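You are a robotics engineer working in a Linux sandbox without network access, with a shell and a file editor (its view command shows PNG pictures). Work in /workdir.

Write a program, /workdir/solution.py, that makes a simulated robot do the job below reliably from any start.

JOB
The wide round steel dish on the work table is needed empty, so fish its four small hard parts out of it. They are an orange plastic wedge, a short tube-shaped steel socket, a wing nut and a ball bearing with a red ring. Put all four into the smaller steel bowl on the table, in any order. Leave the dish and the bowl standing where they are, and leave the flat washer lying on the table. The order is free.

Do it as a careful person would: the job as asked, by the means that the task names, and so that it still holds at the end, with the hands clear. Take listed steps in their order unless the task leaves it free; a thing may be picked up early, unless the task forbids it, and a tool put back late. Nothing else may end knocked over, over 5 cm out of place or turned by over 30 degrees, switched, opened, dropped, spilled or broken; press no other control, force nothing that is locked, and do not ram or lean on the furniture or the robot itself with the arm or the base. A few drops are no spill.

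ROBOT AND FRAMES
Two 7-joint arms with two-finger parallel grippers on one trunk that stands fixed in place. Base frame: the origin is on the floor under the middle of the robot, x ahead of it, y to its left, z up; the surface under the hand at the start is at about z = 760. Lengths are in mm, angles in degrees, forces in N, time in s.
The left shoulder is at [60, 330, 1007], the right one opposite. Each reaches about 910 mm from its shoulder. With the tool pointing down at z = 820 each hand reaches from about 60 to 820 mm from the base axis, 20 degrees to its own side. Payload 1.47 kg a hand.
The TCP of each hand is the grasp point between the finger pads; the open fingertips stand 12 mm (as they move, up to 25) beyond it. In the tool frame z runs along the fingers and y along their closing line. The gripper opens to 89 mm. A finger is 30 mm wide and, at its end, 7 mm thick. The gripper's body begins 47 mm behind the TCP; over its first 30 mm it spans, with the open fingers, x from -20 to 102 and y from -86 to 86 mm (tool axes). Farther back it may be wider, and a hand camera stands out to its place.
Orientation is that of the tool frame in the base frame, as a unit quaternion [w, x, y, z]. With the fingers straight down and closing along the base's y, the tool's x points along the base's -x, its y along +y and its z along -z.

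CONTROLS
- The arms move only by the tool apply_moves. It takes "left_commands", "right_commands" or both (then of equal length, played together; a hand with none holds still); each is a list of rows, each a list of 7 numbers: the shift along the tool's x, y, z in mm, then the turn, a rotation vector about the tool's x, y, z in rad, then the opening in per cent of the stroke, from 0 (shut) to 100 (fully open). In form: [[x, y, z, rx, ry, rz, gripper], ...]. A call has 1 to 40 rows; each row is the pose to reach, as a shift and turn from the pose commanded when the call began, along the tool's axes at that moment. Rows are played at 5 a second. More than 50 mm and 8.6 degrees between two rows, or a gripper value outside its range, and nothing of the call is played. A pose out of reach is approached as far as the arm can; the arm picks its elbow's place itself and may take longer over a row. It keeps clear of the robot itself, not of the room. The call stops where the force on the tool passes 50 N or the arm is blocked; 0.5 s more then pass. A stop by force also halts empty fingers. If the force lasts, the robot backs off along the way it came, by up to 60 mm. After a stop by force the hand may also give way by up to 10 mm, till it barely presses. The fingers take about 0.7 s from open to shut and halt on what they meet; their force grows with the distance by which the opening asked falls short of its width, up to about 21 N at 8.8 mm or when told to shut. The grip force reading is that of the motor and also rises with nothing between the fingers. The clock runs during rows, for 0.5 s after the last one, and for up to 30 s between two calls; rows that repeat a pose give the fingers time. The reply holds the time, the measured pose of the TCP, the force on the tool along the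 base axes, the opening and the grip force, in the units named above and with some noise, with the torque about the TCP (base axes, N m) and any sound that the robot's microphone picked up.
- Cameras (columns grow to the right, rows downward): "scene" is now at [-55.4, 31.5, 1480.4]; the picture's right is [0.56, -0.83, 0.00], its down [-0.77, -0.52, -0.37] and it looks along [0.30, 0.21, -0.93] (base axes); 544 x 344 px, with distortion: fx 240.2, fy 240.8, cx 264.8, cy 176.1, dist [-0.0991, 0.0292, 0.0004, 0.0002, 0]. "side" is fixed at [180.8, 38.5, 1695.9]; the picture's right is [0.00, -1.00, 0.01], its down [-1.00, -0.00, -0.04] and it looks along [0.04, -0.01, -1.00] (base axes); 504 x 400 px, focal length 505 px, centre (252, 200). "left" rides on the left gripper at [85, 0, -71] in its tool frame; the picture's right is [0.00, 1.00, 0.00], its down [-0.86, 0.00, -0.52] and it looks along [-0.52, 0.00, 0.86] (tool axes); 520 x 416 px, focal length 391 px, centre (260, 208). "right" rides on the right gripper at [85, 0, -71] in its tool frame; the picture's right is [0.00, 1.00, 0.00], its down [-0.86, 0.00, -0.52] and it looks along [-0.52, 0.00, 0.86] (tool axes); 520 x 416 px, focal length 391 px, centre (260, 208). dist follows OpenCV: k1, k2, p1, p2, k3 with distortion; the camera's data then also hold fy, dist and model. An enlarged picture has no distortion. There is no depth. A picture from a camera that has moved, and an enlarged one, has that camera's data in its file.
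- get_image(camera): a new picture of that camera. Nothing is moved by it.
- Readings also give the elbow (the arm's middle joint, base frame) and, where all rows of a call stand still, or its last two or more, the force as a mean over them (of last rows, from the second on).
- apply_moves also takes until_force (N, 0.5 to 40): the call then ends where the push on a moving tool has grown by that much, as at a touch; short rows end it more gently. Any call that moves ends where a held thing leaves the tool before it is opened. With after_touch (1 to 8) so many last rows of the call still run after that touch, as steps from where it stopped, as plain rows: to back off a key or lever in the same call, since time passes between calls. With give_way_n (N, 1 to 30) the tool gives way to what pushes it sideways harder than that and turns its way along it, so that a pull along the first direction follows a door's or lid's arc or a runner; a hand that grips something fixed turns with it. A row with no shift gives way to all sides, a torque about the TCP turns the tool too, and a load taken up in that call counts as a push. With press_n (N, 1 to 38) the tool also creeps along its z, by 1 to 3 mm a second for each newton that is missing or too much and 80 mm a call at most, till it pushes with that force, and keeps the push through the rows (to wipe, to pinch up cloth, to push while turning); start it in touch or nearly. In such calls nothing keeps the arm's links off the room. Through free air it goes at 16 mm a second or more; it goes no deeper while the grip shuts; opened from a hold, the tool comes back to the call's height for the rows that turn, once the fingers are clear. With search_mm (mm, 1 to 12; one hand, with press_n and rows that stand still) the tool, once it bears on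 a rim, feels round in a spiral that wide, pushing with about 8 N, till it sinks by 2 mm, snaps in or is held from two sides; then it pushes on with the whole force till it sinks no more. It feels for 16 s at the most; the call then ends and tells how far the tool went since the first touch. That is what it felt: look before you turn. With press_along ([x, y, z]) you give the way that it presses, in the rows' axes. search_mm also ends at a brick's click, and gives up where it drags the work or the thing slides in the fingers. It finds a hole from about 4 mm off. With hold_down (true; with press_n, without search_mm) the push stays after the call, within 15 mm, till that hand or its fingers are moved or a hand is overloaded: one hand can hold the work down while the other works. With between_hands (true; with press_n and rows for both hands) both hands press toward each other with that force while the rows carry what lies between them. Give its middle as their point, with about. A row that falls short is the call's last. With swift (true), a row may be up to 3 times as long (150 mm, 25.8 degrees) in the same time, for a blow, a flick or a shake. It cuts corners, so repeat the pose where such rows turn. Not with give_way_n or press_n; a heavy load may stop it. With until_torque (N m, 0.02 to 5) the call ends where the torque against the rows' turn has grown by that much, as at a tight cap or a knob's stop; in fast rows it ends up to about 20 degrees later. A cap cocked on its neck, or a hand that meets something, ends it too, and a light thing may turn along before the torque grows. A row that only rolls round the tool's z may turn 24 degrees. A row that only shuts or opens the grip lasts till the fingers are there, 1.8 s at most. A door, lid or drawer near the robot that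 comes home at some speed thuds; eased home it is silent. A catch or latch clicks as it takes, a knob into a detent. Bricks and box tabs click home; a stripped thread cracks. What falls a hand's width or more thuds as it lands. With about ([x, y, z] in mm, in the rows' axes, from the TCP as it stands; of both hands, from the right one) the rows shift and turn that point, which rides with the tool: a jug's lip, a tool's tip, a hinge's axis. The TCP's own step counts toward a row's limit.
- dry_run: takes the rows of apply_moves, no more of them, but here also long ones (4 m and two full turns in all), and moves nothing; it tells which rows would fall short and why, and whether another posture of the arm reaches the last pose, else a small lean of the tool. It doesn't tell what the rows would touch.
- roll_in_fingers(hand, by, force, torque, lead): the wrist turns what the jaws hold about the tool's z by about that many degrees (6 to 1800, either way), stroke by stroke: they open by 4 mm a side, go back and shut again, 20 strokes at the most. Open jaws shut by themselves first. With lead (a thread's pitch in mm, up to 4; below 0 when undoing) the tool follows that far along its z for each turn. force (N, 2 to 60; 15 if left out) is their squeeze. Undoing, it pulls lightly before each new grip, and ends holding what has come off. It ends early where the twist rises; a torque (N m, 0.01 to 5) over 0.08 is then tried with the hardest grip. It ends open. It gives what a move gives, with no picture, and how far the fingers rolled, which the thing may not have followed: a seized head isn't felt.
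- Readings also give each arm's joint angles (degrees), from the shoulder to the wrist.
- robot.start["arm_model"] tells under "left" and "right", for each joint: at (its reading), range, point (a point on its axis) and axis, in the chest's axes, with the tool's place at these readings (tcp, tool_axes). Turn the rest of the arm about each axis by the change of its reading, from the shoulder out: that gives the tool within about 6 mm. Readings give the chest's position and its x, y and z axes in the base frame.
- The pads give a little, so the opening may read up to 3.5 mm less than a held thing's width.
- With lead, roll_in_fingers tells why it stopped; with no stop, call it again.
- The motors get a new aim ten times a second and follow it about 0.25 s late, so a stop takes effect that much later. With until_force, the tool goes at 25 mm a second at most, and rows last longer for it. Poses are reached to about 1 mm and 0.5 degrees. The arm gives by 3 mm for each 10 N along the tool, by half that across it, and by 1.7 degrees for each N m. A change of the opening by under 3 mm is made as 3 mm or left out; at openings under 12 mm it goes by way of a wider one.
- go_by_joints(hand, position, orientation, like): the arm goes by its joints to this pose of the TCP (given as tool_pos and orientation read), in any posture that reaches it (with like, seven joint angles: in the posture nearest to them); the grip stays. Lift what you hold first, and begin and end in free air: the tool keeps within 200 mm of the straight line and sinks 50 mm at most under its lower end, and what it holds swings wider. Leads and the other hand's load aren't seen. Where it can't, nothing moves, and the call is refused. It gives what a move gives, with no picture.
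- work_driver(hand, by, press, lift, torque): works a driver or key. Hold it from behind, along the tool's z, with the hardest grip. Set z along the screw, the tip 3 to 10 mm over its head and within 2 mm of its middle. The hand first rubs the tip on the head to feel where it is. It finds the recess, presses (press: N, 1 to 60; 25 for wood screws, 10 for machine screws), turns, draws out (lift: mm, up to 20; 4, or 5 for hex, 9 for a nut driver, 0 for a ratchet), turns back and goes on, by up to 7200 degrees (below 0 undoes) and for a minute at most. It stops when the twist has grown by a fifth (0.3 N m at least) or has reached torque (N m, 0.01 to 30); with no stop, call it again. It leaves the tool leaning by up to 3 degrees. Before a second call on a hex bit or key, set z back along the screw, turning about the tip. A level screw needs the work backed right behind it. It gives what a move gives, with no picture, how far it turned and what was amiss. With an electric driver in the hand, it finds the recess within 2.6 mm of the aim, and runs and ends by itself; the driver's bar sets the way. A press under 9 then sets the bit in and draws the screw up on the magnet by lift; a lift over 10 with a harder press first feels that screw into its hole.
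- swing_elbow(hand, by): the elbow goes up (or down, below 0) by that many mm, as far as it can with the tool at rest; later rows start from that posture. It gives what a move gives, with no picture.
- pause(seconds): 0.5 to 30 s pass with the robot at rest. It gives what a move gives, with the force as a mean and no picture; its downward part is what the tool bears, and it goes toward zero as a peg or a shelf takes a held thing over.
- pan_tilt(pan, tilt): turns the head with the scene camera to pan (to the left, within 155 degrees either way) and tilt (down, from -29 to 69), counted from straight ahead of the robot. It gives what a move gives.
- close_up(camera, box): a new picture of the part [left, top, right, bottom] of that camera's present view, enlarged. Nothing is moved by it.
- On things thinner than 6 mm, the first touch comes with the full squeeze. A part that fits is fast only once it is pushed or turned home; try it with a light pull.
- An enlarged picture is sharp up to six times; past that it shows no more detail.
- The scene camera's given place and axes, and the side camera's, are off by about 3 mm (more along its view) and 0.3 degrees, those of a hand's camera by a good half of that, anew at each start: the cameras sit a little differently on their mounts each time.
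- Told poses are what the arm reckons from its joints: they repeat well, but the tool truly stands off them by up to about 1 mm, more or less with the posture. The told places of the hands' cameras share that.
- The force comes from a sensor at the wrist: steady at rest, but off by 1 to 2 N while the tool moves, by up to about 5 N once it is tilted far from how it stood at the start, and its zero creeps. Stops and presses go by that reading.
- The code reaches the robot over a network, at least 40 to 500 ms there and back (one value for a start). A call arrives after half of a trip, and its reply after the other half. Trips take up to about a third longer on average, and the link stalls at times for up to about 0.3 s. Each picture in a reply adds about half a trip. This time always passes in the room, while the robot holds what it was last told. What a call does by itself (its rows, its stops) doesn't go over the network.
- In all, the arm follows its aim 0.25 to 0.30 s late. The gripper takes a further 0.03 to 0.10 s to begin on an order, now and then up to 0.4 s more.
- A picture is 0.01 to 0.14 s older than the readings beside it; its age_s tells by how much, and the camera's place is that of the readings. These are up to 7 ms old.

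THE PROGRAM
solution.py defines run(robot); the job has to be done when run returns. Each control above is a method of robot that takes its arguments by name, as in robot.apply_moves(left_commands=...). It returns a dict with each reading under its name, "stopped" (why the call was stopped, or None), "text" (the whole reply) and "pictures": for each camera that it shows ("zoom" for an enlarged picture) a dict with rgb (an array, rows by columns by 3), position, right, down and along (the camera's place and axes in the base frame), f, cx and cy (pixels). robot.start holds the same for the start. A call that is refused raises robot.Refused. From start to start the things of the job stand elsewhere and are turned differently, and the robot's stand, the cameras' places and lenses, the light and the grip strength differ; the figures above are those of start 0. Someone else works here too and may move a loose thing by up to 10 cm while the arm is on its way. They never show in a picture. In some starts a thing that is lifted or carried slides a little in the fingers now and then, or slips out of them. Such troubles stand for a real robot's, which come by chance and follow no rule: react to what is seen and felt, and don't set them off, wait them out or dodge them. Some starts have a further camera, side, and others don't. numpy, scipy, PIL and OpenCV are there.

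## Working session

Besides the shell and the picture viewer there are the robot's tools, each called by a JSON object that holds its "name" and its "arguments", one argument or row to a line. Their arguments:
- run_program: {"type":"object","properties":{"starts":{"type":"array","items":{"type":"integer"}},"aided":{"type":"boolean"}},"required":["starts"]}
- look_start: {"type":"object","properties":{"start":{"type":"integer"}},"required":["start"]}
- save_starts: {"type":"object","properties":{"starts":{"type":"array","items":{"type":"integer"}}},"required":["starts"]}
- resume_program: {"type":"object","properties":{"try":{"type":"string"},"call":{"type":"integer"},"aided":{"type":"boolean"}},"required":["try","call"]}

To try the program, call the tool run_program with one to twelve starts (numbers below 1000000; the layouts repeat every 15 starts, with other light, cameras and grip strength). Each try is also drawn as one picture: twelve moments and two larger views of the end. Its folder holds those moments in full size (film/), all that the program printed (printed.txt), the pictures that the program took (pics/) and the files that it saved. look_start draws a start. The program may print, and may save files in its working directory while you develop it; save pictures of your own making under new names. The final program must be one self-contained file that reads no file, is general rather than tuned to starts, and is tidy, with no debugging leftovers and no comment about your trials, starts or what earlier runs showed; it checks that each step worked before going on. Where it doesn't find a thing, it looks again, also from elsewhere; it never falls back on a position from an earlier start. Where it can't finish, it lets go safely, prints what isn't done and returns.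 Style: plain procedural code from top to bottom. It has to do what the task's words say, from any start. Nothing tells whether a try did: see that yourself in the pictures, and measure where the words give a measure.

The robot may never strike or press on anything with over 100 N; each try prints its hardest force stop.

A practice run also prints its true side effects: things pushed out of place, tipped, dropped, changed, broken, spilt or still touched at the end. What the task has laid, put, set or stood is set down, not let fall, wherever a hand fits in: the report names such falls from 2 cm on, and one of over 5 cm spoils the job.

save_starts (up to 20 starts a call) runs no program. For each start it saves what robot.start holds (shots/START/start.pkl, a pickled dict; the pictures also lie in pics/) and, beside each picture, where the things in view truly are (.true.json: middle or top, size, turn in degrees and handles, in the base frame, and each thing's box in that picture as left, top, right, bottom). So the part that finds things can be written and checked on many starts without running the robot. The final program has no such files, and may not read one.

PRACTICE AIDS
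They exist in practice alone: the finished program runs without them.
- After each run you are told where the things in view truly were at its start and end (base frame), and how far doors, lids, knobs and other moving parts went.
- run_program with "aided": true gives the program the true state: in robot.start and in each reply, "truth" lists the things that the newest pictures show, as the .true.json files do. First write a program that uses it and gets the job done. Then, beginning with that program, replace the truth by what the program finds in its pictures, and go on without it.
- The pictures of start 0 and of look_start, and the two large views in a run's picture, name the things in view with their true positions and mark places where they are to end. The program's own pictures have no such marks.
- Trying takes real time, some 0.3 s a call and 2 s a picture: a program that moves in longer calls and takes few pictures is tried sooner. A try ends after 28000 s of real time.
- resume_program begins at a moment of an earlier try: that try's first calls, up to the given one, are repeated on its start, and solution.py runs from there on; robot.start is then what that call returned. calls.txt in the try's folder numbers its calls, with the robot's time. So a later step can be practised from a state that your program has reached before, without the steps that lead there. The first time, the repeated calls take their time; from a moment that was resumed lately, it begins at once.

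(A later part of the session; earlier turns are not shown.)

{"name": "run_program", "arguments": {
  "starts": [11,0],
  "aided": true
}}

```text
start 11: the program ran to its end; ended at 205 s after 123 calls; force stops 0; side effects: none; picture: runs/017_start11/film.png
truly, at the start (base frame, mm): printed wedge middle [344.0, -274.0, 775.0], turned -90.0 degrees; magnetic parts bowl middle [315.0, 111.0, 777.0], turned 42.0 degrees; socket middle [398.0, -275.0, 785.0], turned -90.0 degrees; wing nut middle [342.0, -221.0, 781.0], turned -90.0 degrees; ball bearing middle [394.0, -221.0, 777.0], turned -90.0 degrees; open key middle [518.0, -270.0, 820.0], slid to -0.0 (shut 0.0, open 3.0); motor plug middle [611.0, 90.0, 768.0], turned -90.0 degrees; mode switch middle [520.0, -376.0, 823.0], slid to 0.0 (shut 0.0, open 16.0); sorting dish middle [370.0, -247.0, 781.0], turned -90.0 degrees; cycle key middle [518.0, -336.0, 820.0], slid to -0.0 (shut 0.0, open 3.0); close key middle [518.0, -303.0, 820.0], slid to -0.0 (shut 0.0, open 3.0); motor lead middle [692.0, -56.0, 763.0]; driver power switch middle [562.0, -376.0, 823.0], slid to 0.0 (shut 0.0, open 16.0); kitchen scale tare button middle [514.0, 215.0, 779.0], slid to -0.0 (shut 0.0, open 2.0); claw driver middle [540.0, -330.0, 788.0], turned -90.0 degrees; wooden test cylinder middle [680.0, -255.0, 815.0], turned -90.0 degrees
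truly, at the end (base frame, mm): printed wedge middle [300.0, 119.0, 787.0], turned 171.0 degrees; magnetic parts bowl middle [315.0, 110.0, 777.0], turned 44.0 degrees; socket middle [331.0, 126.0, 785.0], turned -179.0 degrees; wing nut middle [333.0, 101.0, 781.0], turned -118.0 degrees; ball bearing middle [300.0, 117.0, 777.0], turned 20.0 degrees; open key middle [518.0, -270.0, 820.0], slid to -0.0 (shut 0.0, open 3.0); close key middle [518.0, -303.0, 820.0], slid to -0.0 (shut 0.0, open 3.0); sorting dish middle [370.0, -247.0, 781.0], turned -90.0 degrees; cycle key middle [518.0, -336.0, 820.0], slid to -0.0 (shut 0.0, open 3.0); mode switch middle [520.0, -376.0, 823.0], slid to 0.0 (shut 0.0, open 16.0); claw driver middle [540.0, -330.0, 788.0], turned -90.0 degrees; washer middle [330.0, -467.0, 761.0], turned -90.0 degrees; wooden test cylinder middle [680.0, -255.0, 815.0], turned -90.0 degrees; steel base plate middle [523.0, -522.0, 766.0], turned -90.0 degrees; driver mains cord middle [766.0, -273.0, 917.0]; motor lead middle [692.0, -56.0, 763.0]
truly, parts that move: open key slides from 0 (shut) to 3 (open) mm: -0 at the start, -0 to -0 on the way, -0 at the end; mode switch slides from 0 (shut) to 16 (open) mm: 0 at the start, 0 to 0 on the way, 0 at the end; cycle key slides from 0 (shut) to 3 (open) mm: -0 at the start, -0 to -0 on the way, -0 at the end; close key slides from 0 (shut) to 3 (open) mm: -0 at the start, -0 to -0 on the way, -0 at the end; driver power switch slides from 0 (shut) to 16 (open) mm: 0 at the start, 0 to 0 on the way, 0 at the end; kitchen scale tare button slides from 0 (shut) to 2 (open) mm: -0 at the start, -0 to -0 on the way, -0 at the end
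All four parts are in the bowl.
right scene 3.6 7.1 mount [ 0.  3. -3.] 
  bearing #0 D s0.89 e2.1 t0 m5.5 o6 gap41.7 BOWLMOVED h0/0 
  socket #9 D s0.66 e2.3 t0 m5.6 o0 DISHMOVED hov0.00 doubt 
  socket #9 D s0.67 e2.5 t0 m5.6 o0 gap19.3 BOWLMOVED h0/0 
  wing nut #5 D s0.66 e2.5 t0 m4.8 o4 gap12.3 BOWLMOVED h8/9 
  wedge #11 D s0.95 e1.5 t0 m5.1 o-2 gap16.0 BOWLMOVED h12/12 
  moved [0, 1] end {'bearing': (16, 6), 'socket': (22, 14), 'wing nut': (20, 10), 'wedge': (17, 16)} [0.66, 0.69, 0.65, 0.49] clock 205.0 cpu 47

start 0: the program ran to its end; ended at 244 s after 124 calls; force stops 0; side effects: none; picture: runs/017_start0/film.png
truly, at the start (base frame, mm): printed wedge middle [344.0, -83.0, 775.0], turned -90.0 degrees; magnetic parts bowl middle [262.0, 136.0, 777.0], turned 170.0 degrees; socket middle [398.0, -84.0, 785.0], turned -90.0 degrees; wing nut middle [342.0, -30.0, 781.0], turned -90.0 degrees; ball bearing middle [394.0, -30.0, 777.0], turned -90.0 degrees; kitchen scale tare button middle [514.0, 165.0, 779.0], slid to -0.0 (shut 0.0, open 2.0); kitchen scale middle [600.0, 220.0, 769.0], turned -90.0 degrees; sorting dish middle [370.0, -56.0, 781.0], turned -90.0 degrees; motor plug middle [611.0, 40.0, 768.0], turned -90.0 degrees; washer middle [330.0, -276.0, 761.0], turned -90.0 degrees; open key middle [518.0, -320.0, 820.0], slid to -0.0 (shut 0.0, open 3.0); close key middle [518.0, -353.0, 820.0], slid to -0.0 (shut 0.0, open 3.0); wire brush middle [700.0, 88.0, 780.0], turned 0.0 degrees; cycle key middle [518.0, -386.0, 820.0], slid to -0.0 (shut 0.0, open 3.0); mode switch middle [520.0, -426.0, 823.0], slid to 0.0 (shut 0.0, open 16.0); claw driver middle [540.0, -380.0, 788.0], turned -90.0 degrees
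truly, at the end (base frame, mm): printed wedge middle [258.0, 153.0, 787.0], turned 170.0 degrees; magnetic parts bowl middle [263.0, 135.0, 777.0], turned 170.0 degrees; socket middle [288.0, 146.0, 785.0], turned 137.0 degrees; wing nut middle [279.0, 122.0, 781.0], turned -140.0 degrees; ball bearing middle [255.0, 142.0, 777.0], turned 20.0 degrees; sorting dish middle [370.0, -56.0, 781.0], turned -90.0 degrees; washer middle [330.0, -276.0, 761.0], turned -90.0 degrees; open key middle [518.0, -320.0, 820.0], slid to -0.0 (shut 0.0, open 3.0); close key middle [518.0, -353.0, 820.0], slid to -0.0 (shut 0.0, open 3.0); motor plug middle [611.0, 40.0, 768.0], turned -90.0 degrees; cycle key middle [518.0, -386.0, 820.0], slid to -0.0 (shut 0.0, open 3.0); kitchen scale tare button middle [514.0, 165.0, 779.0], slid to -0.0 (shut 0.0, open 2.0); claw driver middle [540.0, -380.0, 788.0], turned -90.0 degrees; motor lead middle [692.0, -106.0, 763.0]; kitchen scale middle [600.0, 220.0, 769.0], turned -90.0 degrees; wire brush middle [700.0, 88.0, 780.0], turned 0.0 degrees
truly, parts that move: kitchen scale tare button slides from 0 (shut) to 2 (open) mm: -0 at the start, -0 to -0 on the way, -0 at the end; open key slides from 0 (shut) to 3 (open) mm: -0 at the start, -0 to -0 on the way, -0 at the end; close key slides from 0 (shut) to 3 (open) mm: -0 at the start, -0 to -0 on the way, -0 at the end; cycle key slides from 0 (shut) to 3 (open) mm: -0 at the start, -0 to -0 on the way, -0 at the end; mode switch slides from 0 (shut) to 16 (open) mm: 0 at the start, 0 to 0 on the way, 0 at the end; driver power switch slides from 0 (shut) to 16 (open) mm: 0 at the start, 0 to 0 on the way, 0 at the end
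All four parts are in the bowl.
right scene 4.5 4.0 mount [-0.4  1.4 -0.8] 
  bearing #0 D s0.77 e1.9 t0 m5.6 o6 gap41.6 BOWLMOVED UNREACHED UNREACHED UNREACHED <go> h-0/0 
  socket #9 D s0.75 e1.5 t0 m5.6 o0 DISHMOVED hov0.04 doubt 
  socket #9 D s0.77 e1.7 t0 m5.6 o0 gap16.8 BOWLMOVED h5/0 
  wing nut #5 D s0.66 e1.3 t0 m4.8 o4 gap12.4 BOWLMOVED h9/9 
  wedge #11 D s0.91 e2.3 t0 m4.7 o-4 gap15.9 BOWLMOVED h12/12 
  moved [0, 1] end {'bearing': (10, 6), 'socket': (27, 14), 'wing nut': (20, 10), 'wedge': (18, 16)} [0.78, 0.56, 0.55, 0.45] clock 242.6 cpu 45
```

```bash
cd /workdir && wc -l main.py && sed -n 1,300p main.py
```

```text
863 main.py
"""Fishes the four small parts out of the wide steel dish and sets them into the steel bowl.

One hand does the work. Before each part its camera looks straight down on the bowl and the dish,
and the parts are recognised by their outlines in any of the ways they can come to rest. A part
that is in neither vessel is looked for on the table. Lengths are in mm, angles in degrees.
"""
from contextlib import suppress
from types import SimpleNamespace as Record

import cv2
import numpy as np
from scipy.spatial.transform import Rotation

TABLE = 760.0
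FLOOR = TABLE + 11  # the inside bottom of both vessels
CLEAR = TABLE + 56  # fingertips and carried parts pass over the rims at this height
HOVER = CLEAR + 25  # height of the TCP with the fingertips there
EYE = TABLE + 280  # height of the hand's camera when it looks down
DISH = Record(name="dish", radius=74.5, rim=TABLE + 43, inner=64.0, slope=5, view=63, zoom=1.8)
BOWL = Record(name="bowl", radius=46.6, rim=TABLE + 35, inner=37.6, slope=3, view=44, zoom=3)
PARTS = ("bearing", "socket", "wing nut", "wedge")  # in this order they pack best
THINNEST = {"bearing": 8, "socket": 14}  # the least opening at which these can be held

SIDE = {"left": 1, "right": -1}
SHOULDER = np.array([60.0, 330.0])  # the left one
DOWN = np.diag([-1.0, 1.0, -1.0])
CAMERA = np.array([85.0, 0.0, -71.0])
YAWS = np.arange(20, 200, 10)  # turns of the hand, towards its own side, that suit the wrist
LOOK_PITCH = 25
DRAG = 28.0  # how far a cramped part is drawn out
ROOMY = 1.5  # the merit from which on a grip is tried without that
RELEASE = 5.0  # how much wider than a part the fingers open to let it go

CELL = 0.5  # grid step of the outline search
BORDER = 28.0  # no outline reaches farther from its middle, its quiet surroundings included
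LAYER = 3  # step between the levels on which edges are looked for
CERTAIN, SURE, LIKELY, POSSIBLE = 0.52, 0.45, 0.38, 0.3  # outline scores


class Unfinished(Exception):
    """The job can't go on."""


# ---------------------------------------------------------------- geometry

def turn(yaw):
    c, s = np.cos(np.radians(yaw)), np.sin(np.radians(yaw))
    return np.array([[c, -s], [s, c]])


def distance(a, b):
    return np.linalg.norm(np.subtract(a, b), axis=-1)


def grid(middle, half, step):
    """Square array of (x, y) points; its columns run along x and its rows along y."""
    steps = np.arange(-round(half / step), round(half / step) + 1) * step
    return np.dstack(np.meshgrid(middle[0] + steps, middle[1] + steps))


def cells(xy, points):
    """Columns and rows of the grid xy that are nearest to the points."""
    index = np.rint((points - xy[0, 0]) / (xy[0, 1, 0] - xy[0, 0, 0]))
    return np.clip(index, 0, len(xy) - 1).astype(np.int32)


def values_at(xy, values, points):
    index = cells(xy, points)
    return values[index[..., 1], index[..., 0]]


def room(blocked, step):
    """Distance of each grid cell from the blocked ones, negative inside them."""
    outside, inside = (cv2.distanceTransform(np.uint8(m), cv2.DIST_L2, 5) for m in (~blocked, blocked))
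    return np.clip(outside - inside, -100, 100) * step


# ---------------------------------------------------------------- the parts, as seen from above

def circle(radius, height, corners=24):
    angles = np.arange(corners) * 2 * np.pi / corners
    return np.column_stack([radius * np.cos(angles), radius * np.sin(angles), np.full(corners, height)])


def box(x0, x1, width, height0, height1):
    return np.array([[x0, -width / 2, height0], [x1, -width / 2, height1],
                     [x1, width / 2, height1], [x0, width / 2, height0]])


def mirrored(outline):
    return [np.array(outline), np.array(outline) * [-1, 1, 1]]


def edge_points(outlines):
    """Evenly spaced rows of x, y, height and the direction across the outline."""
    points = []
    for corners in outlines:
        loop = np.vstack([corners, corners[:1]])
        sides = np.diff(loop[:, :2], axis=0)
        across = np.degrees(np.arctan2(sides[:, 1], sides[:, 0])) + 90
        run_length = np.append(0, np.cumsum(np.linalg.norm(sides, axis=1)))
        stops = np.arange(0.7, run_length[-1], 1.5)
        points.append(np.column_stack([*(np.interp(stops, run_length, column) for column in loop.T),
                                       across[np.searchsorted(run_length, stops) - 1]]))
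    return np.vstack(points)


def make_shape(part, period, top, tips, outlines, plain=(), skew=6.0, lead=0.0, handicap=0.0):
    """One way in which a part can lie, drawn so that it is best gripped along y.

    outlines: corners as (x, y, height); plain: lines along which it shows no edge;
    period: the turn after which it looks the same; top: its height; tips: the height of the
    fingertips when they grip it; skew: the cost of gripping it along x instead;
    lead: how far from the middle of the pads it is best held; handicap: taken off the score of a rare pose.
    """
    points = grid((0, 0), BORDER, 2.0).reshape(-1, 2)
    depth = np.array([max(cv2.pointPolygonTest(np.float32(corners[:, :2]), tuple(point), True)
                          for corners in outlines) for point in points])
    return Record(part=part, period=period, top=top, tips=tips, outlines=outlines, skew=skew, lead=lead,
                  handicap=handicap, edges=edge_points(outlines), plain=edge_points(plain) if plain else None,
                  body=points[depth > 1], halo=points[(depth < -2) & (depth > -4.5)])


RINGS = [circle(radius, 12) for radius in (21, 17.3, 13.3, 10)]
WINGS = mirrored([[7, -5.5, 6], [16.5, 3, 6], [18.7, 7, 6], [17.5, 9.5, 6], [14.5, 9.7, 6], [6, 1, 6]])
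WEDGE_SIDES = mirrored([[-12.5, -3, 15], [12.5, -6, 15], [12.5, 3.5, 15], [-12.5, -2, 15]])
SHAPES = [
    # flat, leaning on something, on its edge
    make_shape("bearing", 5, 12, 3, RINGS, skew=0, lead=6),
    *(make_shape("bearing", 180, top, tips, [ring * [squash, 1, height / 12] for ring in RINGS], skew=8, handicap=0.12)
      for squash, height, top, tips in ((0.9, 18, 29, 5), (0.76, 21, 36, 9), (0.6, 24, 41, 12))),
    make_shape("bearing", 180, 42, 16, [box(-20, 20, 12, 27, 27)], skew=8, handicap=0.2),
    # upright, upside down, on its side, tipped onto its wings
    make_shape("wing nut", 180, 19, 3, [circle(3.4, 9), circle(6.2, 9), *mirrored(box(6, 19, 3.2, 9, 17))]),
    make_shape("wing nut", 180, 19, 6, [circle(3.7, 18), circle(8, 18), *mirrored(box(8.5, 18.5, 3.2, 13, 4))]),
    make_shape("wing nut", 360, 16, -1, [np.array([[-8, -9, 9], [8, -9, 9], [6.3, 0, 9], [-6.3, 0, 9]]), *WINGS]),
    make_shape("wing nut", 360, 16, -1, [np.array([[-7.5, -5, 9], [7.5, -5, 9], [6.3, 1.6, 9], [-6.3, 1.6, 9]]),
                                         circle(8, 9) * [1, 0.41, 1] - [0, 7.8, 0], *WINGS]),
    # standing, lying
    make_shape("socket", 60, 28, 17, [circle(9, 27), circle(7.5, 27, corners=6)], [circle(3.7, 27)], skew=0),
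    make_shape("socket", 180, 19, 3.5, [box(-14.3, 14.3, 18.6, 9, 9)], skew=1.5),
    # on a wide face, on either side
    make_shape("wedge", 180, 9, 0, [box(-12.2, 12.2, 15.4, 6, 6)], [box(-8, 8, 9, 6, 6)], skew=3),
    *(make_shape("wedge", 360, 16, 2, [side], handicap=0.25) for side in WEDGE_SIDES),
]
WASHER = make_shape("washer", 5, 3, 0, [circle(12, 3), circle(6.5, 3)], [circle(9.2, 3)])
LUMP = make_shape("lump", 5, 24, 4, [circle(15, 12)], skew=0)  # a part in a pose that no outline fits


def footprint(xy, part, outlines=None):
    """The cells of the grid xy that a seen part covers."""
    mask = np.zeros(xy.shape[:2], np.uint8)
    for corners in outlines or part.shape.outlines:
        cv2.fillPoly(mask, [cells(xy, corners[:, :2] @ turn(part.yaw).T + part.xy)], 1)
    return mask > 0


# ---------------------------------------------------------------- reading pictures

def project(picture, points):
    """Pixel columns and rows of points in the base frame."""
    rays = np.asarray(points, float) - picture["position"]
    depth = np.maximum(rays @ picture["along"], 1.0)
    x, y = rays @ picture["right"] / depth, rays @ picture["down"] / depth
    if picture.get("dist") is not None:
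        k1, k2, p1, p2, k3 = picture["dist"]
        r2 = np.minimum(x * x + y * y, 4.0)
        gain = 1 + r2 * (k1 + r2 * (k2 + r2 * k3))
        x, y = (x * gain + 2 * p1 * x * y + p2 * (r2 + 2 * x * x),
                y * gain + 2 * p2 * x * y + p1 * (r2 + 2 * y * y))
    return picture["cx"] + picture["f"] * x, picture["cy"] + picture.get("fy", picture["f"]) * y


def sample(picture, xy, z):
    """Colours at a 2-D array of points on the level z, and which of these points are in view."""
    u, v = project(picture, np.dstack([xy, np.full(xy.shape[:2], z)]))
    rows, columns = picture["rgb"].shape[:2]
    colour = cv2.remap(np.float32(picture["rgb"]), np.float32(u - 0.5), np.float32(v - 0.5),
                       cv2.INTER_LINEAR, borderMode=cv2.BORDER_REPLICATE)
    return colour, (u > 1) & (u < columns - 1) & (v > 1) & (v < rows - 1)


def orange(colour):
    """1 on the wood and the wedge, 0 on bare steel."""
    warmth = colour[..., 0] - colour[..., 2]
    return np.clip(np.minimum(warmth / (colour[..., 0] + 20) - 0.25, (warmth - 25) / 125) / 0.2, 0, 1)


def yellower(colour):
    """How much yellower than the wood each spot is: 1 or more on the wedge."""
    hue = np.log(cv2.GaussianBlur(colour, (0, 0), 0.7 / CELL) + 3) @ np.float32([-1, 2, -1])
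    wood = orange(colour) > 0.5
    return np.clip((hue - np.median(hue[wood] if wood.any() else hue)) / 0.22, -1, 2) * wood


def spot_vessel(picture, vessel, middle, half):
    """The place that looks most like this round steel vessel on the wood, and its score."""
    xy = grid(middle, half + vessel.radius + 12, 2.0)
    colour, seen = sample(picture, xy, vessel.rim)
    if not seen.any():
        return np.array(middle), 0.0
    warmth = colour[..., 0] - colour[..., 2]
    wood = np.clip(warmth / max(np.percentile(warmth[seen], 85), 30.0) / 0.3 - 1, 0, 1)
    wood = np.float32(np.where(seen, wood, 0.5))
    offsets = grid((0, 0), vessel.radius + 10, 2.0)
    beyond = np.linalg.norm(offsets, axis=2) - vessel.radius
    sectors = np.arctan2(offsets[..., 1], offsets[..., 0]) * 6 / np.pi // 1 % 12
    score = np.zeros_like(wood)
    for sector in range(12):
        outer = np.float32((beyond > 2) & (beyond < 9) & (sectors == sector))
        inner = np.float32((beyond < -2) & (beyond > -12) & (sectors == sector))
        score += np.clip(cv2.filter2D(wood, -1, outer / outer.sum() - inner / inner.sum()), 0, 1) / 12
    score[np.abs(xy - middle).max(axis=2) > half] = 0
    return xy.reshape(-1, 2)[score.argmax()], score.max()


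def fit_rim(picture, vessel, centre):
    """Centre and radius of the rim's edge near this centre, and the share of it that agrees."""
    rays = circle(1, 0, corners=120)[:, :2]
    radii = vessel.radius + np.arange(-8, 8.01, 0.25)
    colour, seen = sample(picture, centre + rays[:, None] * radii[None, :, None], vessel.rim)
    warmth = cv2.GaussianBlur(colour[..., 0] - colour[..., 2], (0, 0), 2.0, sigmaY=0.01)
    usable = seen.all(axis=1) & (warmth[:, -8] - warmth[:, 8] > 15)
    if usable.sum() < 20:
        return centre, vessel.radius, 0.0
    edge = radii[np.gradient(warmth, axis=1).argmax(axis=1)][usable]
    basis = np.column_stack([rays[usable], np.ones(len(edge))])
    fit = np.array([0, 0, vessel.radius])
    for tolerance in (4, 3, 2, 1.5, 1, 1, 0.7):
        weight = 1 / (1 + ((edge - basis @ fit) / tolerance) ** 4)
        fit = np.linalg.lstsq(np.vstack([basis * weight[:, None], [0, 0, 0.7]]),
                              np.append(edge * weight, 0.7 * vessel.radius), rcond=None)[0]
    return centre + fit[:2], fit[2], np.sum(np.abs(edge - basis @ fit) < 1.2) / len(rays)


def in_sight(job, picture, xy, z, floor):
    """Tells at which points of the level z a part can show: in a vessel, or on the table and not behind one."""
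    vessels = [(vessel, job.centres[vessel.name]) for vessel in (DISH, BOWL)]
    if floor == FLOOR:
        return np.any([distance(xy, centre) < vessel.view + max(z - floor - 12, 0) / vessel.slope
                       for vessel, centre in vessels], axis=0)
    camera = picture["position"]
    return np.all([(distance(xy + (camera[:2] - xy) * (vessel.rim - z) / (camera[2] - z), centre) > vessel.radius + 2)
                   & (distance(xy, centre) > vessel.inner + 5) for vessel, centre in vessels], axis=0)


def edge_field(picture, xy, z):
    """Sharp edges on the level z as complex numbers: strength up to 1, twice the direction across."""
    colour, seen = sample(picture, xy, z)
    level = cv2.GaussianBlur(np.log(colour + 25), (0, 0), 0.5 / CELL)
    gradient = (cv2.Sobel(level, -1, 1, 0) + 1j * cv2.Sobel(level, -1, 0, 1)) / (8 * CELL)
    doubled = (gradient ** 2).mean(axis=2)
    steepness = np.sqrt(np.abs(doubled))
    ridge = np.maximum(steepness - cv2.GaussianBlur(steepness, (0, 0), 1.5 / CELL), 0)
    return doubled / (np.abs(doubled) + 1e-9) * ridge ** 2 / (ridge ** 2 + 0.012 ** 2) * seen


def concentric(field, xy, centre):
    """Tells which edges of a field run round this centre."""
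    return np.abs(np.angle(field * np.exp(-2j * np.angle((xy - centre) @ [1, 1j])))) < 0.6


def mean_under(maps, points, yaw):
    """For every place of a turned shape, the mean of the maps (one, or one a point) under its points."""
    border = round(BORDER / CELL)
    if not isinstance(maps, list):
        maps = [maps] * len(points)
    size = len(maps[0]) - 2 * border
    total = np.zeros((size, size), np.float32)
    for values, (column, row) in zip(maps, np.rint(points[:, :2] @ turn(yaw).T / CELL).astype(int) + border):
        total += values[row:row + size, column:column + size]
    return total / len(points)


def match_shape(shape, yaw, view):
    """Score of a turned shape at every place: edges all round it, none beside it, the right colour."""
    score = 1.0
    lengthwise = (shape.edges[:, 3] + 22) % 180 < 90
    for points in (shape.edges[lengthwise], shape.edges[~lengthwise]):
        maps = [view.directed[round(height / LAYER)][round((across + yaw) / 15) % 12]
                for height, across in points[:, 2:]]
        score = score * np.sqrt(np.maximum(mean_under(maps, points, yaw), 0))
    strength = view.strengths[round(shape.edges[0, 2] / LAYER)]
    score -= 0.7 * mean_under(strength, shape.halo, yaw)
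    if shape.plain is not None:
        score -= 0.5 * mean_under(strength, shape.plain, yaw)
    if shape.part != "bearing" and view.covered.any():
        score -= 0.5 * mean_under(view.covered, shape.body, yaw)
    if shape.part != "wedge":
        score -= np.maximum(mean_under(view.orange, shape.body, yaw) - 0.7, 0)
    elif view.on_wood:
        contrast = mean_under(view.yellow, shape.body, yaw) - mean_under(view.yellow, shape.halo, yaw)
        score = np.sqrt(np.maximum(score, 0) * np.clip(contrast, 0, 1))
    else:
        score -= np.maximum(0.8 - mean_under(view.orange, shape.body, yaw), 0)
    if view.on_wood:
        score -= np.maximum(mean_under(view.clutter, shape.halo, yaw) - 0.2, 0)
    return score - shape.handicap
```

```bash
cd /workdir && sed -n 300,580p main.py
```

```text
def find_parts(job, picture, middle, half, floor, shapes, least):
    """The parts that lie on the level floor around middle and score more than least, by name."""
    xy = grid(middle, half + BORDER, CELL)
    places = grid(middle, half, CELL).reshape(-1, 2)
    layers = {round(height / LAYER) for shape in shapes for height in shape.edges[:, 2]}
    fields = {k: edge_field(picture, xy, floor + k * LAYER) * in_sight(job, picture, xy, floor + k * LAYER, floor)
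              for k in layers}
    colour = sample(picture, xy, floor + 7)[0]
    view = Record(orange=orange(colour), yellow=yellower(colour), covered=np.zeros(xy.shape[:2], bool),
                  clutter=(1 - orange(colour)) * in_sight(job, picture, xy, floor + 7, floor), on_wood=floor == TABLE)
    slack = cv2.getStructuringElement(cv2.MORPH_CROSS, (3, 3))
    found = {}
    while True:
        view.directed = {k: [cv2.dilate(np.float32((field * np.exp(-2j * np.radians(angle))).real), slack)
                             for angle in range(0, 180, 15)] for k, field in fields.items()}
        view.strengths = {k: np.float32(np.abs(field)) for k, field in fields.items()}
        matches = []
        for shape in (shape for shape in shapes if shape.part not in found):
            for yaw in range(0, shape.period, 5):
                score = match_shape(shape, yaw, view)
                if score.max() > least:
                    matches.append(Record(shape=shape, xy=places[score.argmax()], yaw=yaw, floor=floor,
                                          score=score.max()))
        if not matches:
            return found
        best = max(matches, key=lambda match: (match.shape.part == "wedge" and match.score > 0.55, match.score))
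        found[best.shape.part] = best
        # Its edges are spent. Others may lie on a flat bearing, so there only those of the rings are.
        spent = room(footprint(xy, best), CELL) < 1.5
        if best.shape.outlines is RINGS:
            fields = {k: field * ~(spent & concentric(field, xy, best.xy)) for k, field in fields.items()}
        else:
            fields = {k: field * ~spent for k, field in fields.items()}
            view.covered |= footprint(xy, best)


def find_lump(job, picture, known):
    """The strongest cluster of edges in the dish that the known parts don't account for, or None."""
    centre = job.centres[DISH.name]
    xy = grid(centre, DISH.radius, CELL)
    field = edge_field(picture, xy, FLOOR + 10)
    counts = (distance(xy, centre) < DISH.inner + 2) & ~concentric(field, xy, centre)
    for part in known:
        counts &= room(footprint(xy, part), CELL) > 9
    density = cv2.GaussianBlur(np.float32(np.abs(field) * counts), (0, 0), 6 / CELL)
    if density.max() < 0.125:
        return None
    return Record(shape=LUMP, xy=xy.reshape(-1, 2)[density.argmax()], yaw=0, floor=FLOOR, score=SURE)


# ---------------------------------------------------------------- planning grips and places

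def finger_reach(gap):
    """How far the fingertips stand beyond the TCP at this opening."""
    return np.interp(gap, [0, 8, 16, 25, 36, 49, 62, 89], [24.4, 25, 25.5, 25.3, 24.4, 23, 20.5, 12.2])


def finger_points(gap):
    """Points under both fingers: along the pads, along the closing line, above the tips."""
    return np.array([[x, side * (gap / 2 + out), 0 if out <= 7 else 8]
                     for x in np.arange(-15, 16, 2.5) for side in (-1, 1) for out in (0, 3.5, 7, 11)])


def height_map(job, xy, parts, margin=0.0):
    """Height of the table, the vessels and these parts, widened by margin, at the 1 mm grid xy."""
    heights = np.full(xy.shape[:2], TABLE, np.float32)
    for vessel in (DISH, BOWL):
        r = distance(xy, job.centres[vessel.name])
        wall = np.clip(FLOOR + (r - vessel.inner) * vessel.slope, FLOOR, vessel.rim)
        heights[r < vessel.radius + 1] = wall[r < vessel.radius + 1]
    for part in sorted(parts, key=lambda part: part.shape.part != "bearing"):
        base = values_at(xy, heights, part.xy) + part.shape.top - part.shape.edges[:, 2].max()
        for corners in part.shape.outlines:
            mask = room(footprint(xy, part, [corners]), 1.0) <= margin
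            heights[mask] = np.maximum(heights[mask], base + corners[:, 2].max())
    return heights


def site_of(job, name, parts, picture):
    """One of the parts with the height of all else around it.

    What isn't bare table counts as tall, and so does all beyond a vessel's wall, which the fingers must not straddle.
    """
    part = parts[name]
    xy = grid(part.xy, 70, 1.0)
    heights = height_map(job, xy, [other for other in parts.values() if other is not part])
    colour, seen = sample(picture, xy, TABLE + 9)
    clutter = np.uint8(seen & (orange(colour) < 0.5) & (heights == TABLE) & (room(footprint(xy, part), 1.0) > 4))
    heights[cv2.morphologyEx(clutter, cv2.MORPH_OPEN, np.ones((4, 4))) > 0] = TABLE + 30
    for vessel in (DISH, BOWL):
        outside = distance(xy, job.centres[vessel.name]) > vessel.radius
        if part.floor == TABLE:
            heights[~outside] = vessel.rim
        elif vessel is DISH:
            heights[outside] = vessel.rim
    return Record(part=part, xy=xy, heights=heights)


def finger_room(site, level, middles, yaw, gap):
    """The least room beside the fingers with their tips at this level, for each of the hand's middles."""
    fingers = finger_points(gap)
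    rooms = []
    for above in (0, 8):
        blocked = site.heights > max(level + above - 1, site.part.floor)
        points = middles[:, None] + fingers[fingers[:, 2] == above, :2] @ turn(yaw).T
        rooms.append(values_at(site.xy, room(blocked, 1.0), points).min(axis=1))
    return np.minimum(*rooms)


def tries_at(grips, part):
    return [grip for grip in grips if distance(grip.part.xy, part.xy) < 8]


def worth_trying(job, part):
    """The more clearly a part is seen, the more often it is tried in one place."""
    return len(tries_at(job.failed + job.dragged, part)) < np.interp(part.score, [POSSIBLE, CERTAIN], [2, 8])


def plan_grip(job, site):
    """The grip on a part that leaves the fingers the most room and is not like one that failed."""
    part = site.part
    tips = part.floor + part.shape.tips
    shifts = np.arange(-16, 17, 2)
    grips = []
    for yaw in job.side * YAWS:
        across = (part.shape.edges[:, :2] @ turn(part.yaw - yaw).T)[:, 1]
        width = np.ptp(across)
        offsets = np.column_stack([shifts, np.full(len(shifts), across.min() + width / 2)])
        middles = part.xy + offsets @ turn(yaw).T
        costs = (((np.abs(shifts) - part.shape.lead) / 7) ** 2
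                 + part.shape.skew * abs(np.sin(np.radians(part.yaw - yaw)))
                 + 3 * sum(abs(np.sin(np.radians(old.yaw - yaw))) < 0.3 for old in tries_at(job.failed, part)))
        for margin in (2.5, 4, 5.5):
            free = finger_room(site, tips, middles, yaw, width + 2 * margin)
            merits = np.interp(np.minimum(free, margin), [-50, 0, 4], [-200, 0, 4]) + 0.1 * np.minimum(free, 8)
            merits += 0.15 * margin - costs
            k = merits.argmax()
            grips.append(Record(site=site, part=part, xy=middles[k], yaw=yaw, offset=offsets[k], merit=merits[k],
                                free=free[k], width=width, opening=width + 2 * margin, z=tips + finger_reach(width)))
    return max(grips, key=lambda grip: grip.merit)


def plan_drag(job, site):
    """Where the shut fingers can rest on a cramped part, and the shift that takes it into the open."""
    part = site.part
    shifts = circle(DRAG, 0)[:, :2]
    shift = shifts[values_at(site.xy, room(site.heights > part.floor + 2, 1.0), part.xy + shifts).argmax()]
    spots = grid(part.xy, 10, 1.0).reshape(-1, 2)
    drags = []
    for yaw in job.side * YAWS:
        free = finger_room(site, part.floor + part.shape.top * 0.7, spots, yaw, 0)
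        merits = np.minimum(free, 1.5) - 0.2 * distance(spots, part.xy)
        drags.append(Record(xy=spots[merits.argmax()], yaw=yaw, shift=shift, merit=merits.max()))
    return max(drags, key=lambda drag: drag.merit)


def plan_place(job, grip, refused):
    """Where in the bowl the held part gets lowest, well out to the side to leave room for the others."""
    centre = job.centres[BOWL.name]
    shape = grip.part.shape
    xy = grid(centre, 80, 1.0)
    others = [Record(shape=part.shape, xy=centre + part.offset, yaw=part.yaw) for part in job.in_bowl.values()]
    heights = height_map(job, xy, others, margin=1.5) - FLOOR
    spots = grid(centre, 30, 1.5).reshape(-1, 2)
    body = np.vstack([shape.edges[:, :2], shape.body[::3]]) @ turn(grip.part.yaw - grip.yaw).T
    underside = np.append(np.maximum(shape.edges[:, 2] - shape.edges[0, 2], 0), np.zeros(len(shape.body[::3])))
    fingers = finger_points(job.gap + RELEASE + 1)
    preference = -0.1 * distance(spots, centre) + 0.03 * sum(distance(spots, part.xy) for part in others)
    preference += sum(20 * (distance(spots, spot) < 8) for spot in refused)
    places = []
    for yaw in job.side * YAWS:
        under_part = np.maximum(values_at(xy, heights, spots[:, None] + body @ turn(yaw).T) - underside, 0)
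        rest = under_part.max(axis=1)
        under_fingers = values_at(xy, heights, spots[:, None] + (fingers[:, :2] + grip.offset) @ turn(yaw).T)
        touch = np.maximum(rest, (under_fingers - fingers[:, 2]).max(axis=1) - shape.tips)
        overhang = rest - under_part.mean(axis=1)
        too_high = np.maximum(FLOOR + rest + shape.top / 2 + 6 - BOWL.rim, 0)
        too_far_to_drop = np.maximum(touch - rest - 14, 0)
        cost = touch + 0.3 * rest + 0.7 * overhang + 3 * (too_high + too_far_to_drop) + preference
        k = cost.argmin()
        places.append(Record(spot=spots[k], xy=spots[k] + turn(yaw) @ grip.offset, yaw=yaw,
                             touch=touch[k], rest=rest[k], cost=cost[k]))
    return min(places, key=lambda place: place.cost)


# ---------------------------------------------------------------- moving

def tool_axes(yaw, pitch=0.0):
    return Rotation.from_euler("ZY", [yaw, pitch], degrees=True).as_matrix() @ DOWN


def take_readings(job, reply):
    w, x, y, z = reply[job.hand + "_orientation"]
    job.axes = Rotation.from_quat([x, y, z, w]).as_matrix()
    yaw, job.pitch, _ = Rotation.from_matrix(job.axes @ DOWN).as_euler("ZYX", degrees=True)
    job.yaw = job.side * ((job.side * yaw + 70) % 360 - 70)
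    job.position = np.array(reply[job.hand + "_tool_pos"], float)
    job.gap = reply[job.hand + "_finger_gap"]
    job.arm_roll = reply[job.hand + "_joint angles"][2]
    job.stopped = reply["stopped"]


def move(job, position, yaw, opening, pitch=0.0, step=40.0, wait=0, **options):
    """Moves the hand in a straight line and tells whether it arrived."""
    shift = job.axes.T @ (np.asarray(position, float) - job.position)
    swing = np.array([yaw - job.yaw, pitch - job.pitch])
    count = min(int(max(np.linalg.norm(shift) / step, np.linalg.norm(swing) / 7.5)) + 1, 40 - wait)
    rows = []
    for share in [*np.arange(1, count + 1) / count, *[1.0] * wait]:
        axes = tool_axes(*([job.yaw, job.pitch] + swing * share))
        rows.append([*(shift * share).tolist(), *Rotation.from_matrix(job.axes.T @ axes).as_rotvec().tolist(),
                     float(min(opening / 0.888, 100))])
    take_readings(job, job.robot.apply_moves(**{job.hand + "_commands": rows}, **options))
    return not job.stopped and distance(job.position, position) < 4


def move_upright(job, z, opening, **options):
    """Moves the hand straight up or down."""
    return move(job, [*job.position[:2], z], job.yaw, opening, **options)


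def swing_to(robot, hand, position):
    """Takes an arm to a place high over the table, in a posture that lets the hand turn freely, if it can."""
    side = SIDE[hand]
    x, y, z, w = Rotation.from_matrix(tool_axes(side * 90)).as_quat().tolist()
    ahead, aside = position[:2] - SHOULDER * [1, side]
    shoulder = float(-side * np.degrees(np.arctan2(aside, ahead)))
    try:
        return robot.go_by_joints(hand=hand, position=position, orientation=[w, x, y, z],
                                  like=[shoulder, 0, 0, 110, 0, 70, shoulder - 90])
    except robot.Refused:
        return robot.pause(seconds=0.5)


def travel(job, position, yaw, opening, **options):
    """A move over the rims that keeps the elbow up; if the arm keeps falling short, it changes posture."""
    for attempt in range(3):
        if attempt == 2:
            move_upright(job, TABLE + 230, opening)
            take_readings(job, swing_to(job.robot, job.hand, job.position.tolist()))
        arrived = move(job, position, yaw, opening, **options)
        if arrived or job.stopped:
            break
    if abs(job.arm_roll) > 25 and not job.held:
        with suppress(job.robot.Refused):
            take_readings(job, job.robot.swing_elbow(hand=job.hand, by=200))
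    return arrived


# ---------------------------------------------------------------- looking

def camera_axes(picture):
    return np.array([picture["right"], picture["down"], picture["along"]])


def corrected(job, picture):
    return {**picture, "position": picture["position"] + job.mount @ camera_axes(picture)}


def hand_picture(job):
    return corrected(job, job.robot.get_image(camera=job.hand)["pictures"][job.hand])


def close_picture(job, picture, xy, zoom):
    """An enlarged view around xy of what the hand's camera shows in picture."""
    size = np.array(picture["rgb"].shape[1::-1])
    corner = np.clip(np.array(project(picture, [*xy, FLOOR])) - size / zoom / 2, 0, size - size / zoom)
    reply = job.robot.close_up(camera=job.hand, box=[int(v) for v in (*corner, *(corner + size / zoom))])
    return corrected(job, reply["pictures"]["zoom"])


def look_down(job, xy, yaw=None):
    """A picture from straight above xy; near the shoulder the hand is turned so that the arm folds less."""
    yaw = job.side * (yaw or np.interp(distance(xy, SHOULDER * [1, job.side]), [300, 450], [45, 90]))
    position = np.array([*xy, EYE]) - tool_axes(yaw, LOOK_PITCH) @ CAMERA
    travel(job, position, yaw, 0 if job.held else 89, pitch=LOOK_PITCH)
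    return hand_picture(job)


def places_around(job, xy, radius, step):
```

```bash
cd /workdir && sed -n 580,900p main.py
```

```text
def places_around(job, xy, radius, step):
    """xy and the places within the arm's reach around it, the nearest first."""
    places = grid(xy, radius, step).reshape(-1, 2)
    away, reach = distance(places, xy), distance(places, SHOULDER * [1, job.side])
    usable = (away <= radius) & (reach > 220) & (reach < 650) & (places[:, 0] > 200) & (places[:, 0] < 620)
    return [places[k] for k in np.argsort(away, kind="stable") if usable[k] or away[k] == 0]


def survey(job):
    """Swings the arms out of the view, finds both vessels roughly and brings in the better placed hand."""
    for hand, side in SIDE.items():
        swing_to(job.robot, hand, [330, side * 470, 1100])
    scores = {DISH.name: 0.0, BOWL.name: 0.0}
    for pan in (0, 40, -40):
        job.robot.pan_tilt(pan=pan, tilt=62)
        picture = job.robot.get_image(camera="scene")["pictures"]["scene"]
        for vessel in (DISH, BOWL):
            centre, score = spot_vessel(picture, vessel, (450, 0), 550)
            if score >= scores[vessel.name]:
                job.centres[vessel.name], scores[vessel.name] = centre, score
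        if min(scores.values()) > 0.7:
            break
    job.hand = min(SIDE, key=lambda hand: max(abs(distance(centre, SHOULDER * [1, SIDE[hand]]) - 450)
                                              for centre in job.centres.values()))
    job.side = SIDE[job.hand]
    take_readings(job, swing_to(job.robot, job.hand, [400, job.side * 200, 1080]))


def visit(job, vessel):
    """Looks straight down on a vessel, wherever it stands by now, and measures its centre."""
    for place in places_around(job, job.centres[vessel.name], 800, 130):
        for _ in range(3):
            picture = look_down(job, place)
            guess, score = spot_vessel(picture, vessel, place, 120)
            centre, _, share = fit_rim(picture, vessel, guess)
            if share > 0.55 and distance(centre, place) < 15:
                job.centres[vessel.name] = centre
                return picture
            if score < 0.35 or distance(centre, place) < 15:
                break
            place = centre
    raise Unfinished(f"the {vessel.name} is nowhere to be seen")


def calibrate(job):
    """Finds how the camera sits on its mount from views of the dish with the hand turned three ways."""
    for _ in range(3):
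        visit(job, DISH)
        equations, measures, shares = [], [], []
        for yaw in (90, 25, 185):
            picture = look_down(job, job.centres[DISH.name], yaw)
            centre, radius, share = fit_rim(picture, DISH, job.centres[DISH.name])
            equations.append(np.hstack([-camera_axes(picture).T, np.eye(3)[:, :2]]))
            measures += [*centre, (picture["position"][2] - DISH.rim) * (1 - DISH.radius / radius)]
            shares.append(share)
        fit = np.linalg.lstsq(np.vstack(equations), measures, rcond=None)[0]
        if min(shares) > 0.55 and np.abs(np.vstack(equations) @ fit - measures).max() < 1.5:
            job.mount = fit[:3]
            return


def parts_in(job, vessel, picture):
    """The parts that a view from above shows in a vessel; in the dish, those that are worth a try."""
    centre = job.centres[vessel.name]
    enlarged = close_picture(job, picture, centre, vessel.zoom)
    parts = find_parts(job, enlarged, centre, vessel.view - 6, FLOOR, SHAPES, POSSIBLE)
    if vessel is DISH:
        parts = {name: part for name, part in parts.items()
                 if worth_trying(job, part) and (part.score > SURE or name not in job.in_bowl)}
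        lump = find_lump(job, enlarged, parts.values())
        if lump and worth_trying(job, lump):
            parts[LUMP.part] = lump
    return parts


def parts_on_table(job, name, picture, place, half, zoom, least):
    """The parts that a picture shows on the table around place."""
    shapes = [shape for shape in SHAPES if shape.part == name or shape.part not in job.in_bowl] + [WASHER]
    return find_parts(job, close_picture(job, picture, place, zoom), place, half, TABLE, shapes, least)


def vantage(job, xy):
    """The place above which the camera sees a thing on the table best: out from under a vessel's rim."""
    for vessel in (DISH, BOWL):
        centre = job.centres[vessel.name]
        if distance(xy, centre) < vessel.radius + 25:
            return centre + (xy - centre) * (vessel.radius + 45) / max(distance(xy, centre), 1)
    return xy


def search(job, name, radius):
    """Looks for a part from many places around where it was last had; gives its site, or None.

    Far from there, or if it is thought to be in the bowl, only an unmistakable likeness counts.
    """
    last = job.last_seen.get(name, job.centres[DISH.name])
    for place in places_around(job, last, radius, 75):
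        picture = look_down(job, place)
        if distance(place, job.centres[DISH.name]) < 50:
            parts = parts_in(job, DISH, picture)
        else:
            parts = parts_on_table(job, name, picture, place, 70, 1.5, POSSIBLE)
            if name in parts:
                xy = parts[name].xy
                picture = look_down(job, vantage(job, xy))
                least = LIKELY if name not in job.in_bowl and distance(xy, last) < 110 else CERTAIN
                parts = parts_on_table(job, name, picture, xy, 36, 2.5, least)
        if name in parts and worth_trying(job, parts[name]):
            return site_of(job, name, parts, picture)
    return None


# ---------------------------------------------------------------- handling a part

def pick(job, grip):
    """Takes a part and lifts it over the rims; tells whether it is in the hand."""
    part = grip.part
    arrived = travel(job, [*grip.xy, HOVER], grip.yaw, grip.opening, wait=1)
    if arrived and part.score > SURE and not tries_at(job.doubted, part):
        if not find_parts(job, hand_picture(job), part.xy, 3, part.floor, [part.shape], LIKELY):
            job.doubted.append(grip)
            return False
    if arrived:
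        touched = not move(job, [*grip.xy, grip.z], grip.yaw, grip.opening, step=4, until_force=3)
        if job.position[2] < grip.z + 3.5:
            move_upright(job, job.position[2] + 0.7 * touched, 0, wait=1)
            least = max(THINNEST.get(part.shape.part, 2), 0 if tries_at(job.failed, part) else grip.width - 8)
            if least < job.gap < grip.width + 4.5:
                job.held, grip.z = grip, job.position[2]
                return carry(job, grip.xy, grip.yaw, step=15)
        move_upright(job, job.position[2] + 1, grip.opening, wait=1)
        move_upright(job, HOVER, grip.opening, step=15)
    job.failed.append(grip)
    return False


def drag_out(job, grip):
    """Draws a part that is too cramped for this grip into the open, under the shut fingertips."""
    part, drag = grip.part, plan_drag(job, grip.site)
    job.dragged.append(grip)
    if travel(job, [*drag.xy, HOVER], drag.yaw, 0, wait=1):
        lowest = part.floor + finger_reach(0)
        move(job, [*drag.xy, lowest + 1], drag.yaw, 0, step=2, until_force=2)
        if job.stopped and 2.5 < job.position[2] - lowest < 44:
            move(job, [*(drag.xy + drag.shift), job.position[2] - 1.2], drag.yaw, 0, step=3)
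            job.last_seen[part.shape.part] = job.position[:2]
        move_upright(job, HOVER, 0, step=12)


def still_held(job):
    """Tells whether the fingers still hold the part, and notes where it was last had."""
    job.last_seen[job.held.part.shape.part] = job.position[:2]
    if job.gap < 1.5:
        job.held = None
    return job.held is not None


def carry(job, xy, yaw, step=25):
    """Takes the held part to xy, just over the rims; tells whether it is still in the hand."""
    for _ in range(3):
        if travel(job, [*xy, job.held.z - job.held.part.floor + CLEAR], yaw, 0, step=step):
            return still_held(job)
        move_upright(job, job.position[2], 0, wait=1)
        if not still_held(job):
            return False
    raise Unfinished("the arm can't carry the part where it has to go")


def lower(job, floor):
    """Lowers the held part till it touches; gives the height of its underside over floor."""
    level = job.held.z - job.held.part.floor + floor
    move_upright(job, level - job.held.part.shape.tips - 3, 0, step=3, until_force=2.5)
    return job.position[2] - level


def let_go(job):
    opening = job.gap + RELEASE
    job.held = None
    move_upright(job, job.position[2] + 0.5, opening, wait=1)
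    move_upright(job, CLEAR + 40, opening, step=12)


def put_in_bowl(job):
    """Sets the held part down in the bowl, unless it slips out on the way."""
    grip, refused, just_seen = job.held, [], False
    for attempt in range(8):
        place = plan_place(job, grip, refused)
        if not carry(job, place.xy, place.yaw):
            return
        centre, _, share = fit_rim(hand_picture(job), BOWL, job.centres[BOWL.name])
        if not just_seen and (share < 0.3 or distance(centre, job.centres[BOWL.name]) > 3.5):
            visit(job, BOWL)
            just_seen = True
            continue
        just_seen = False
        height = lower(job, FLOOR)
        if still_held(job) and -5 - 2 * attempt < height < place.touch + 6 + 2 * attempt:
            let_go(job)
            job.in_bowl[grip.part.shape.part] = Record(
                shape=grip.part.shape, offset=place.spot - job.centres[BOWL.name],
                yaw=grip.part.yaw - grip.yaw + place.yaw)
            return
        if not job.held:
            move_upright(job, CLEAR + 40, 0, step=12)
            return
        refused.append(place.spot)
        if not carry(job, job.position[:2], job.yaw, step=12):
            return
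    raise Unfinished("no place was found in the bowl")


def put_back(job):
    """Sets a part that is still in the hand down, if possible where it was taken from."""
    with suppress(Unfinished):
        if job.held and carry(job, job.position[:2], job.yaw):
            carry(job, job.held.xy, job.held.yaw)
    if job.held:
        lower(job, TABLE)
        let_go(job)


# ---------------------------------------------------------------- the job

def take_stock(job):
    """Looks into both vessels; gives what is seen in the bowl and in the dish, and a picture of the dish."""
    in_bowl = parts_in(job, BOWL, visit(job, BOWL))
    picture = visit(job, DISH)
    in_dish = parts_in(job, DISH, picture)
    for name in PARTS:
        bowl_score, dish_score = (seen[name].score if name in seen else 0 for seen in (in_bowl, in_dish))
        if name in in_bowl:
            in_bowl[name].offset = in_bowl[name].xy - job.centres[BOWL.name]
        if bowl_score > max(SURE, dish_score):
            job.in_bowl[name] = in_bowl[name]
        elif dish_score > SURE:
            job.in_bowl.pop(name, None)
    return in_bowl, in_dish, picture


def next_grip(job):
    """The grip on the next part that is not in the bowl, or None if no such part is found."""
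    seen_in_bowl, in_dish, picture = take_stock(job)
    cramped = []
    for name in (LUMP.part, *PARTS):
        if name in in_dish:
            grip = plan_grip(job, site_of(job, name, in_dish, picture))
            if grip.merit > ROOMY:
                return grip
            cramped.append(grip)
        elif name == LUMP.part or LUMP.part in in_dish:
            continue
        elif name not in job.in_bowl or not (in_dish or name in seen_in_bowl):
            no_trace = not (in_dish or name in job.in_bowl or name in seen_in_bowl)
            site = search(job, name, 800 if no_trace else 160)
            if site:
                job.in_bowl.pop(name, None)
                return plan_grip(job, site)
            if name in seen_in_bowl:
                job.in_bowl[name] = seen_in_bowl[name]
    return min(cramped, key=lambda grip: (len(tries_at(job.failed + job.dragged, grip.part)), -grip.merit),
               default=None)


def run(robot):
    job = Record(robot=robot, centres={}, mount=np.zeros(3), held=None,
                 in_bowl={}, last_seen={}, failed=[], doubted=[], dragged=[])
    try:
        survey(job)
        calibrate(job)
        for _ in range(60):
            grip = next_grip(job)
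            if grip is None:
                break
            job.last_seen[grip.part.shape.part] = grip.part.xy
            drag_is_due = len(tries_at(job.dragged, grip.part)) <= len(tries_at(job.failed, grip.part))
            if grip.free < -1 or (grip.merit < ROOMY and drag_is_due):
                drag_out(job, grip)
            elif pick(job, grip):
                put_in_bowl(job)
    except (Unfinished, robot.Refused) as trouble:
        print("Stopped:", trouble)
        put_back(job)
    missing = [name for name in PARTS if name not in job.in_bowl]
    print("Not in the bowl: " + ", ".join(missing) if missing else "All four parts are in the bowl.")
```

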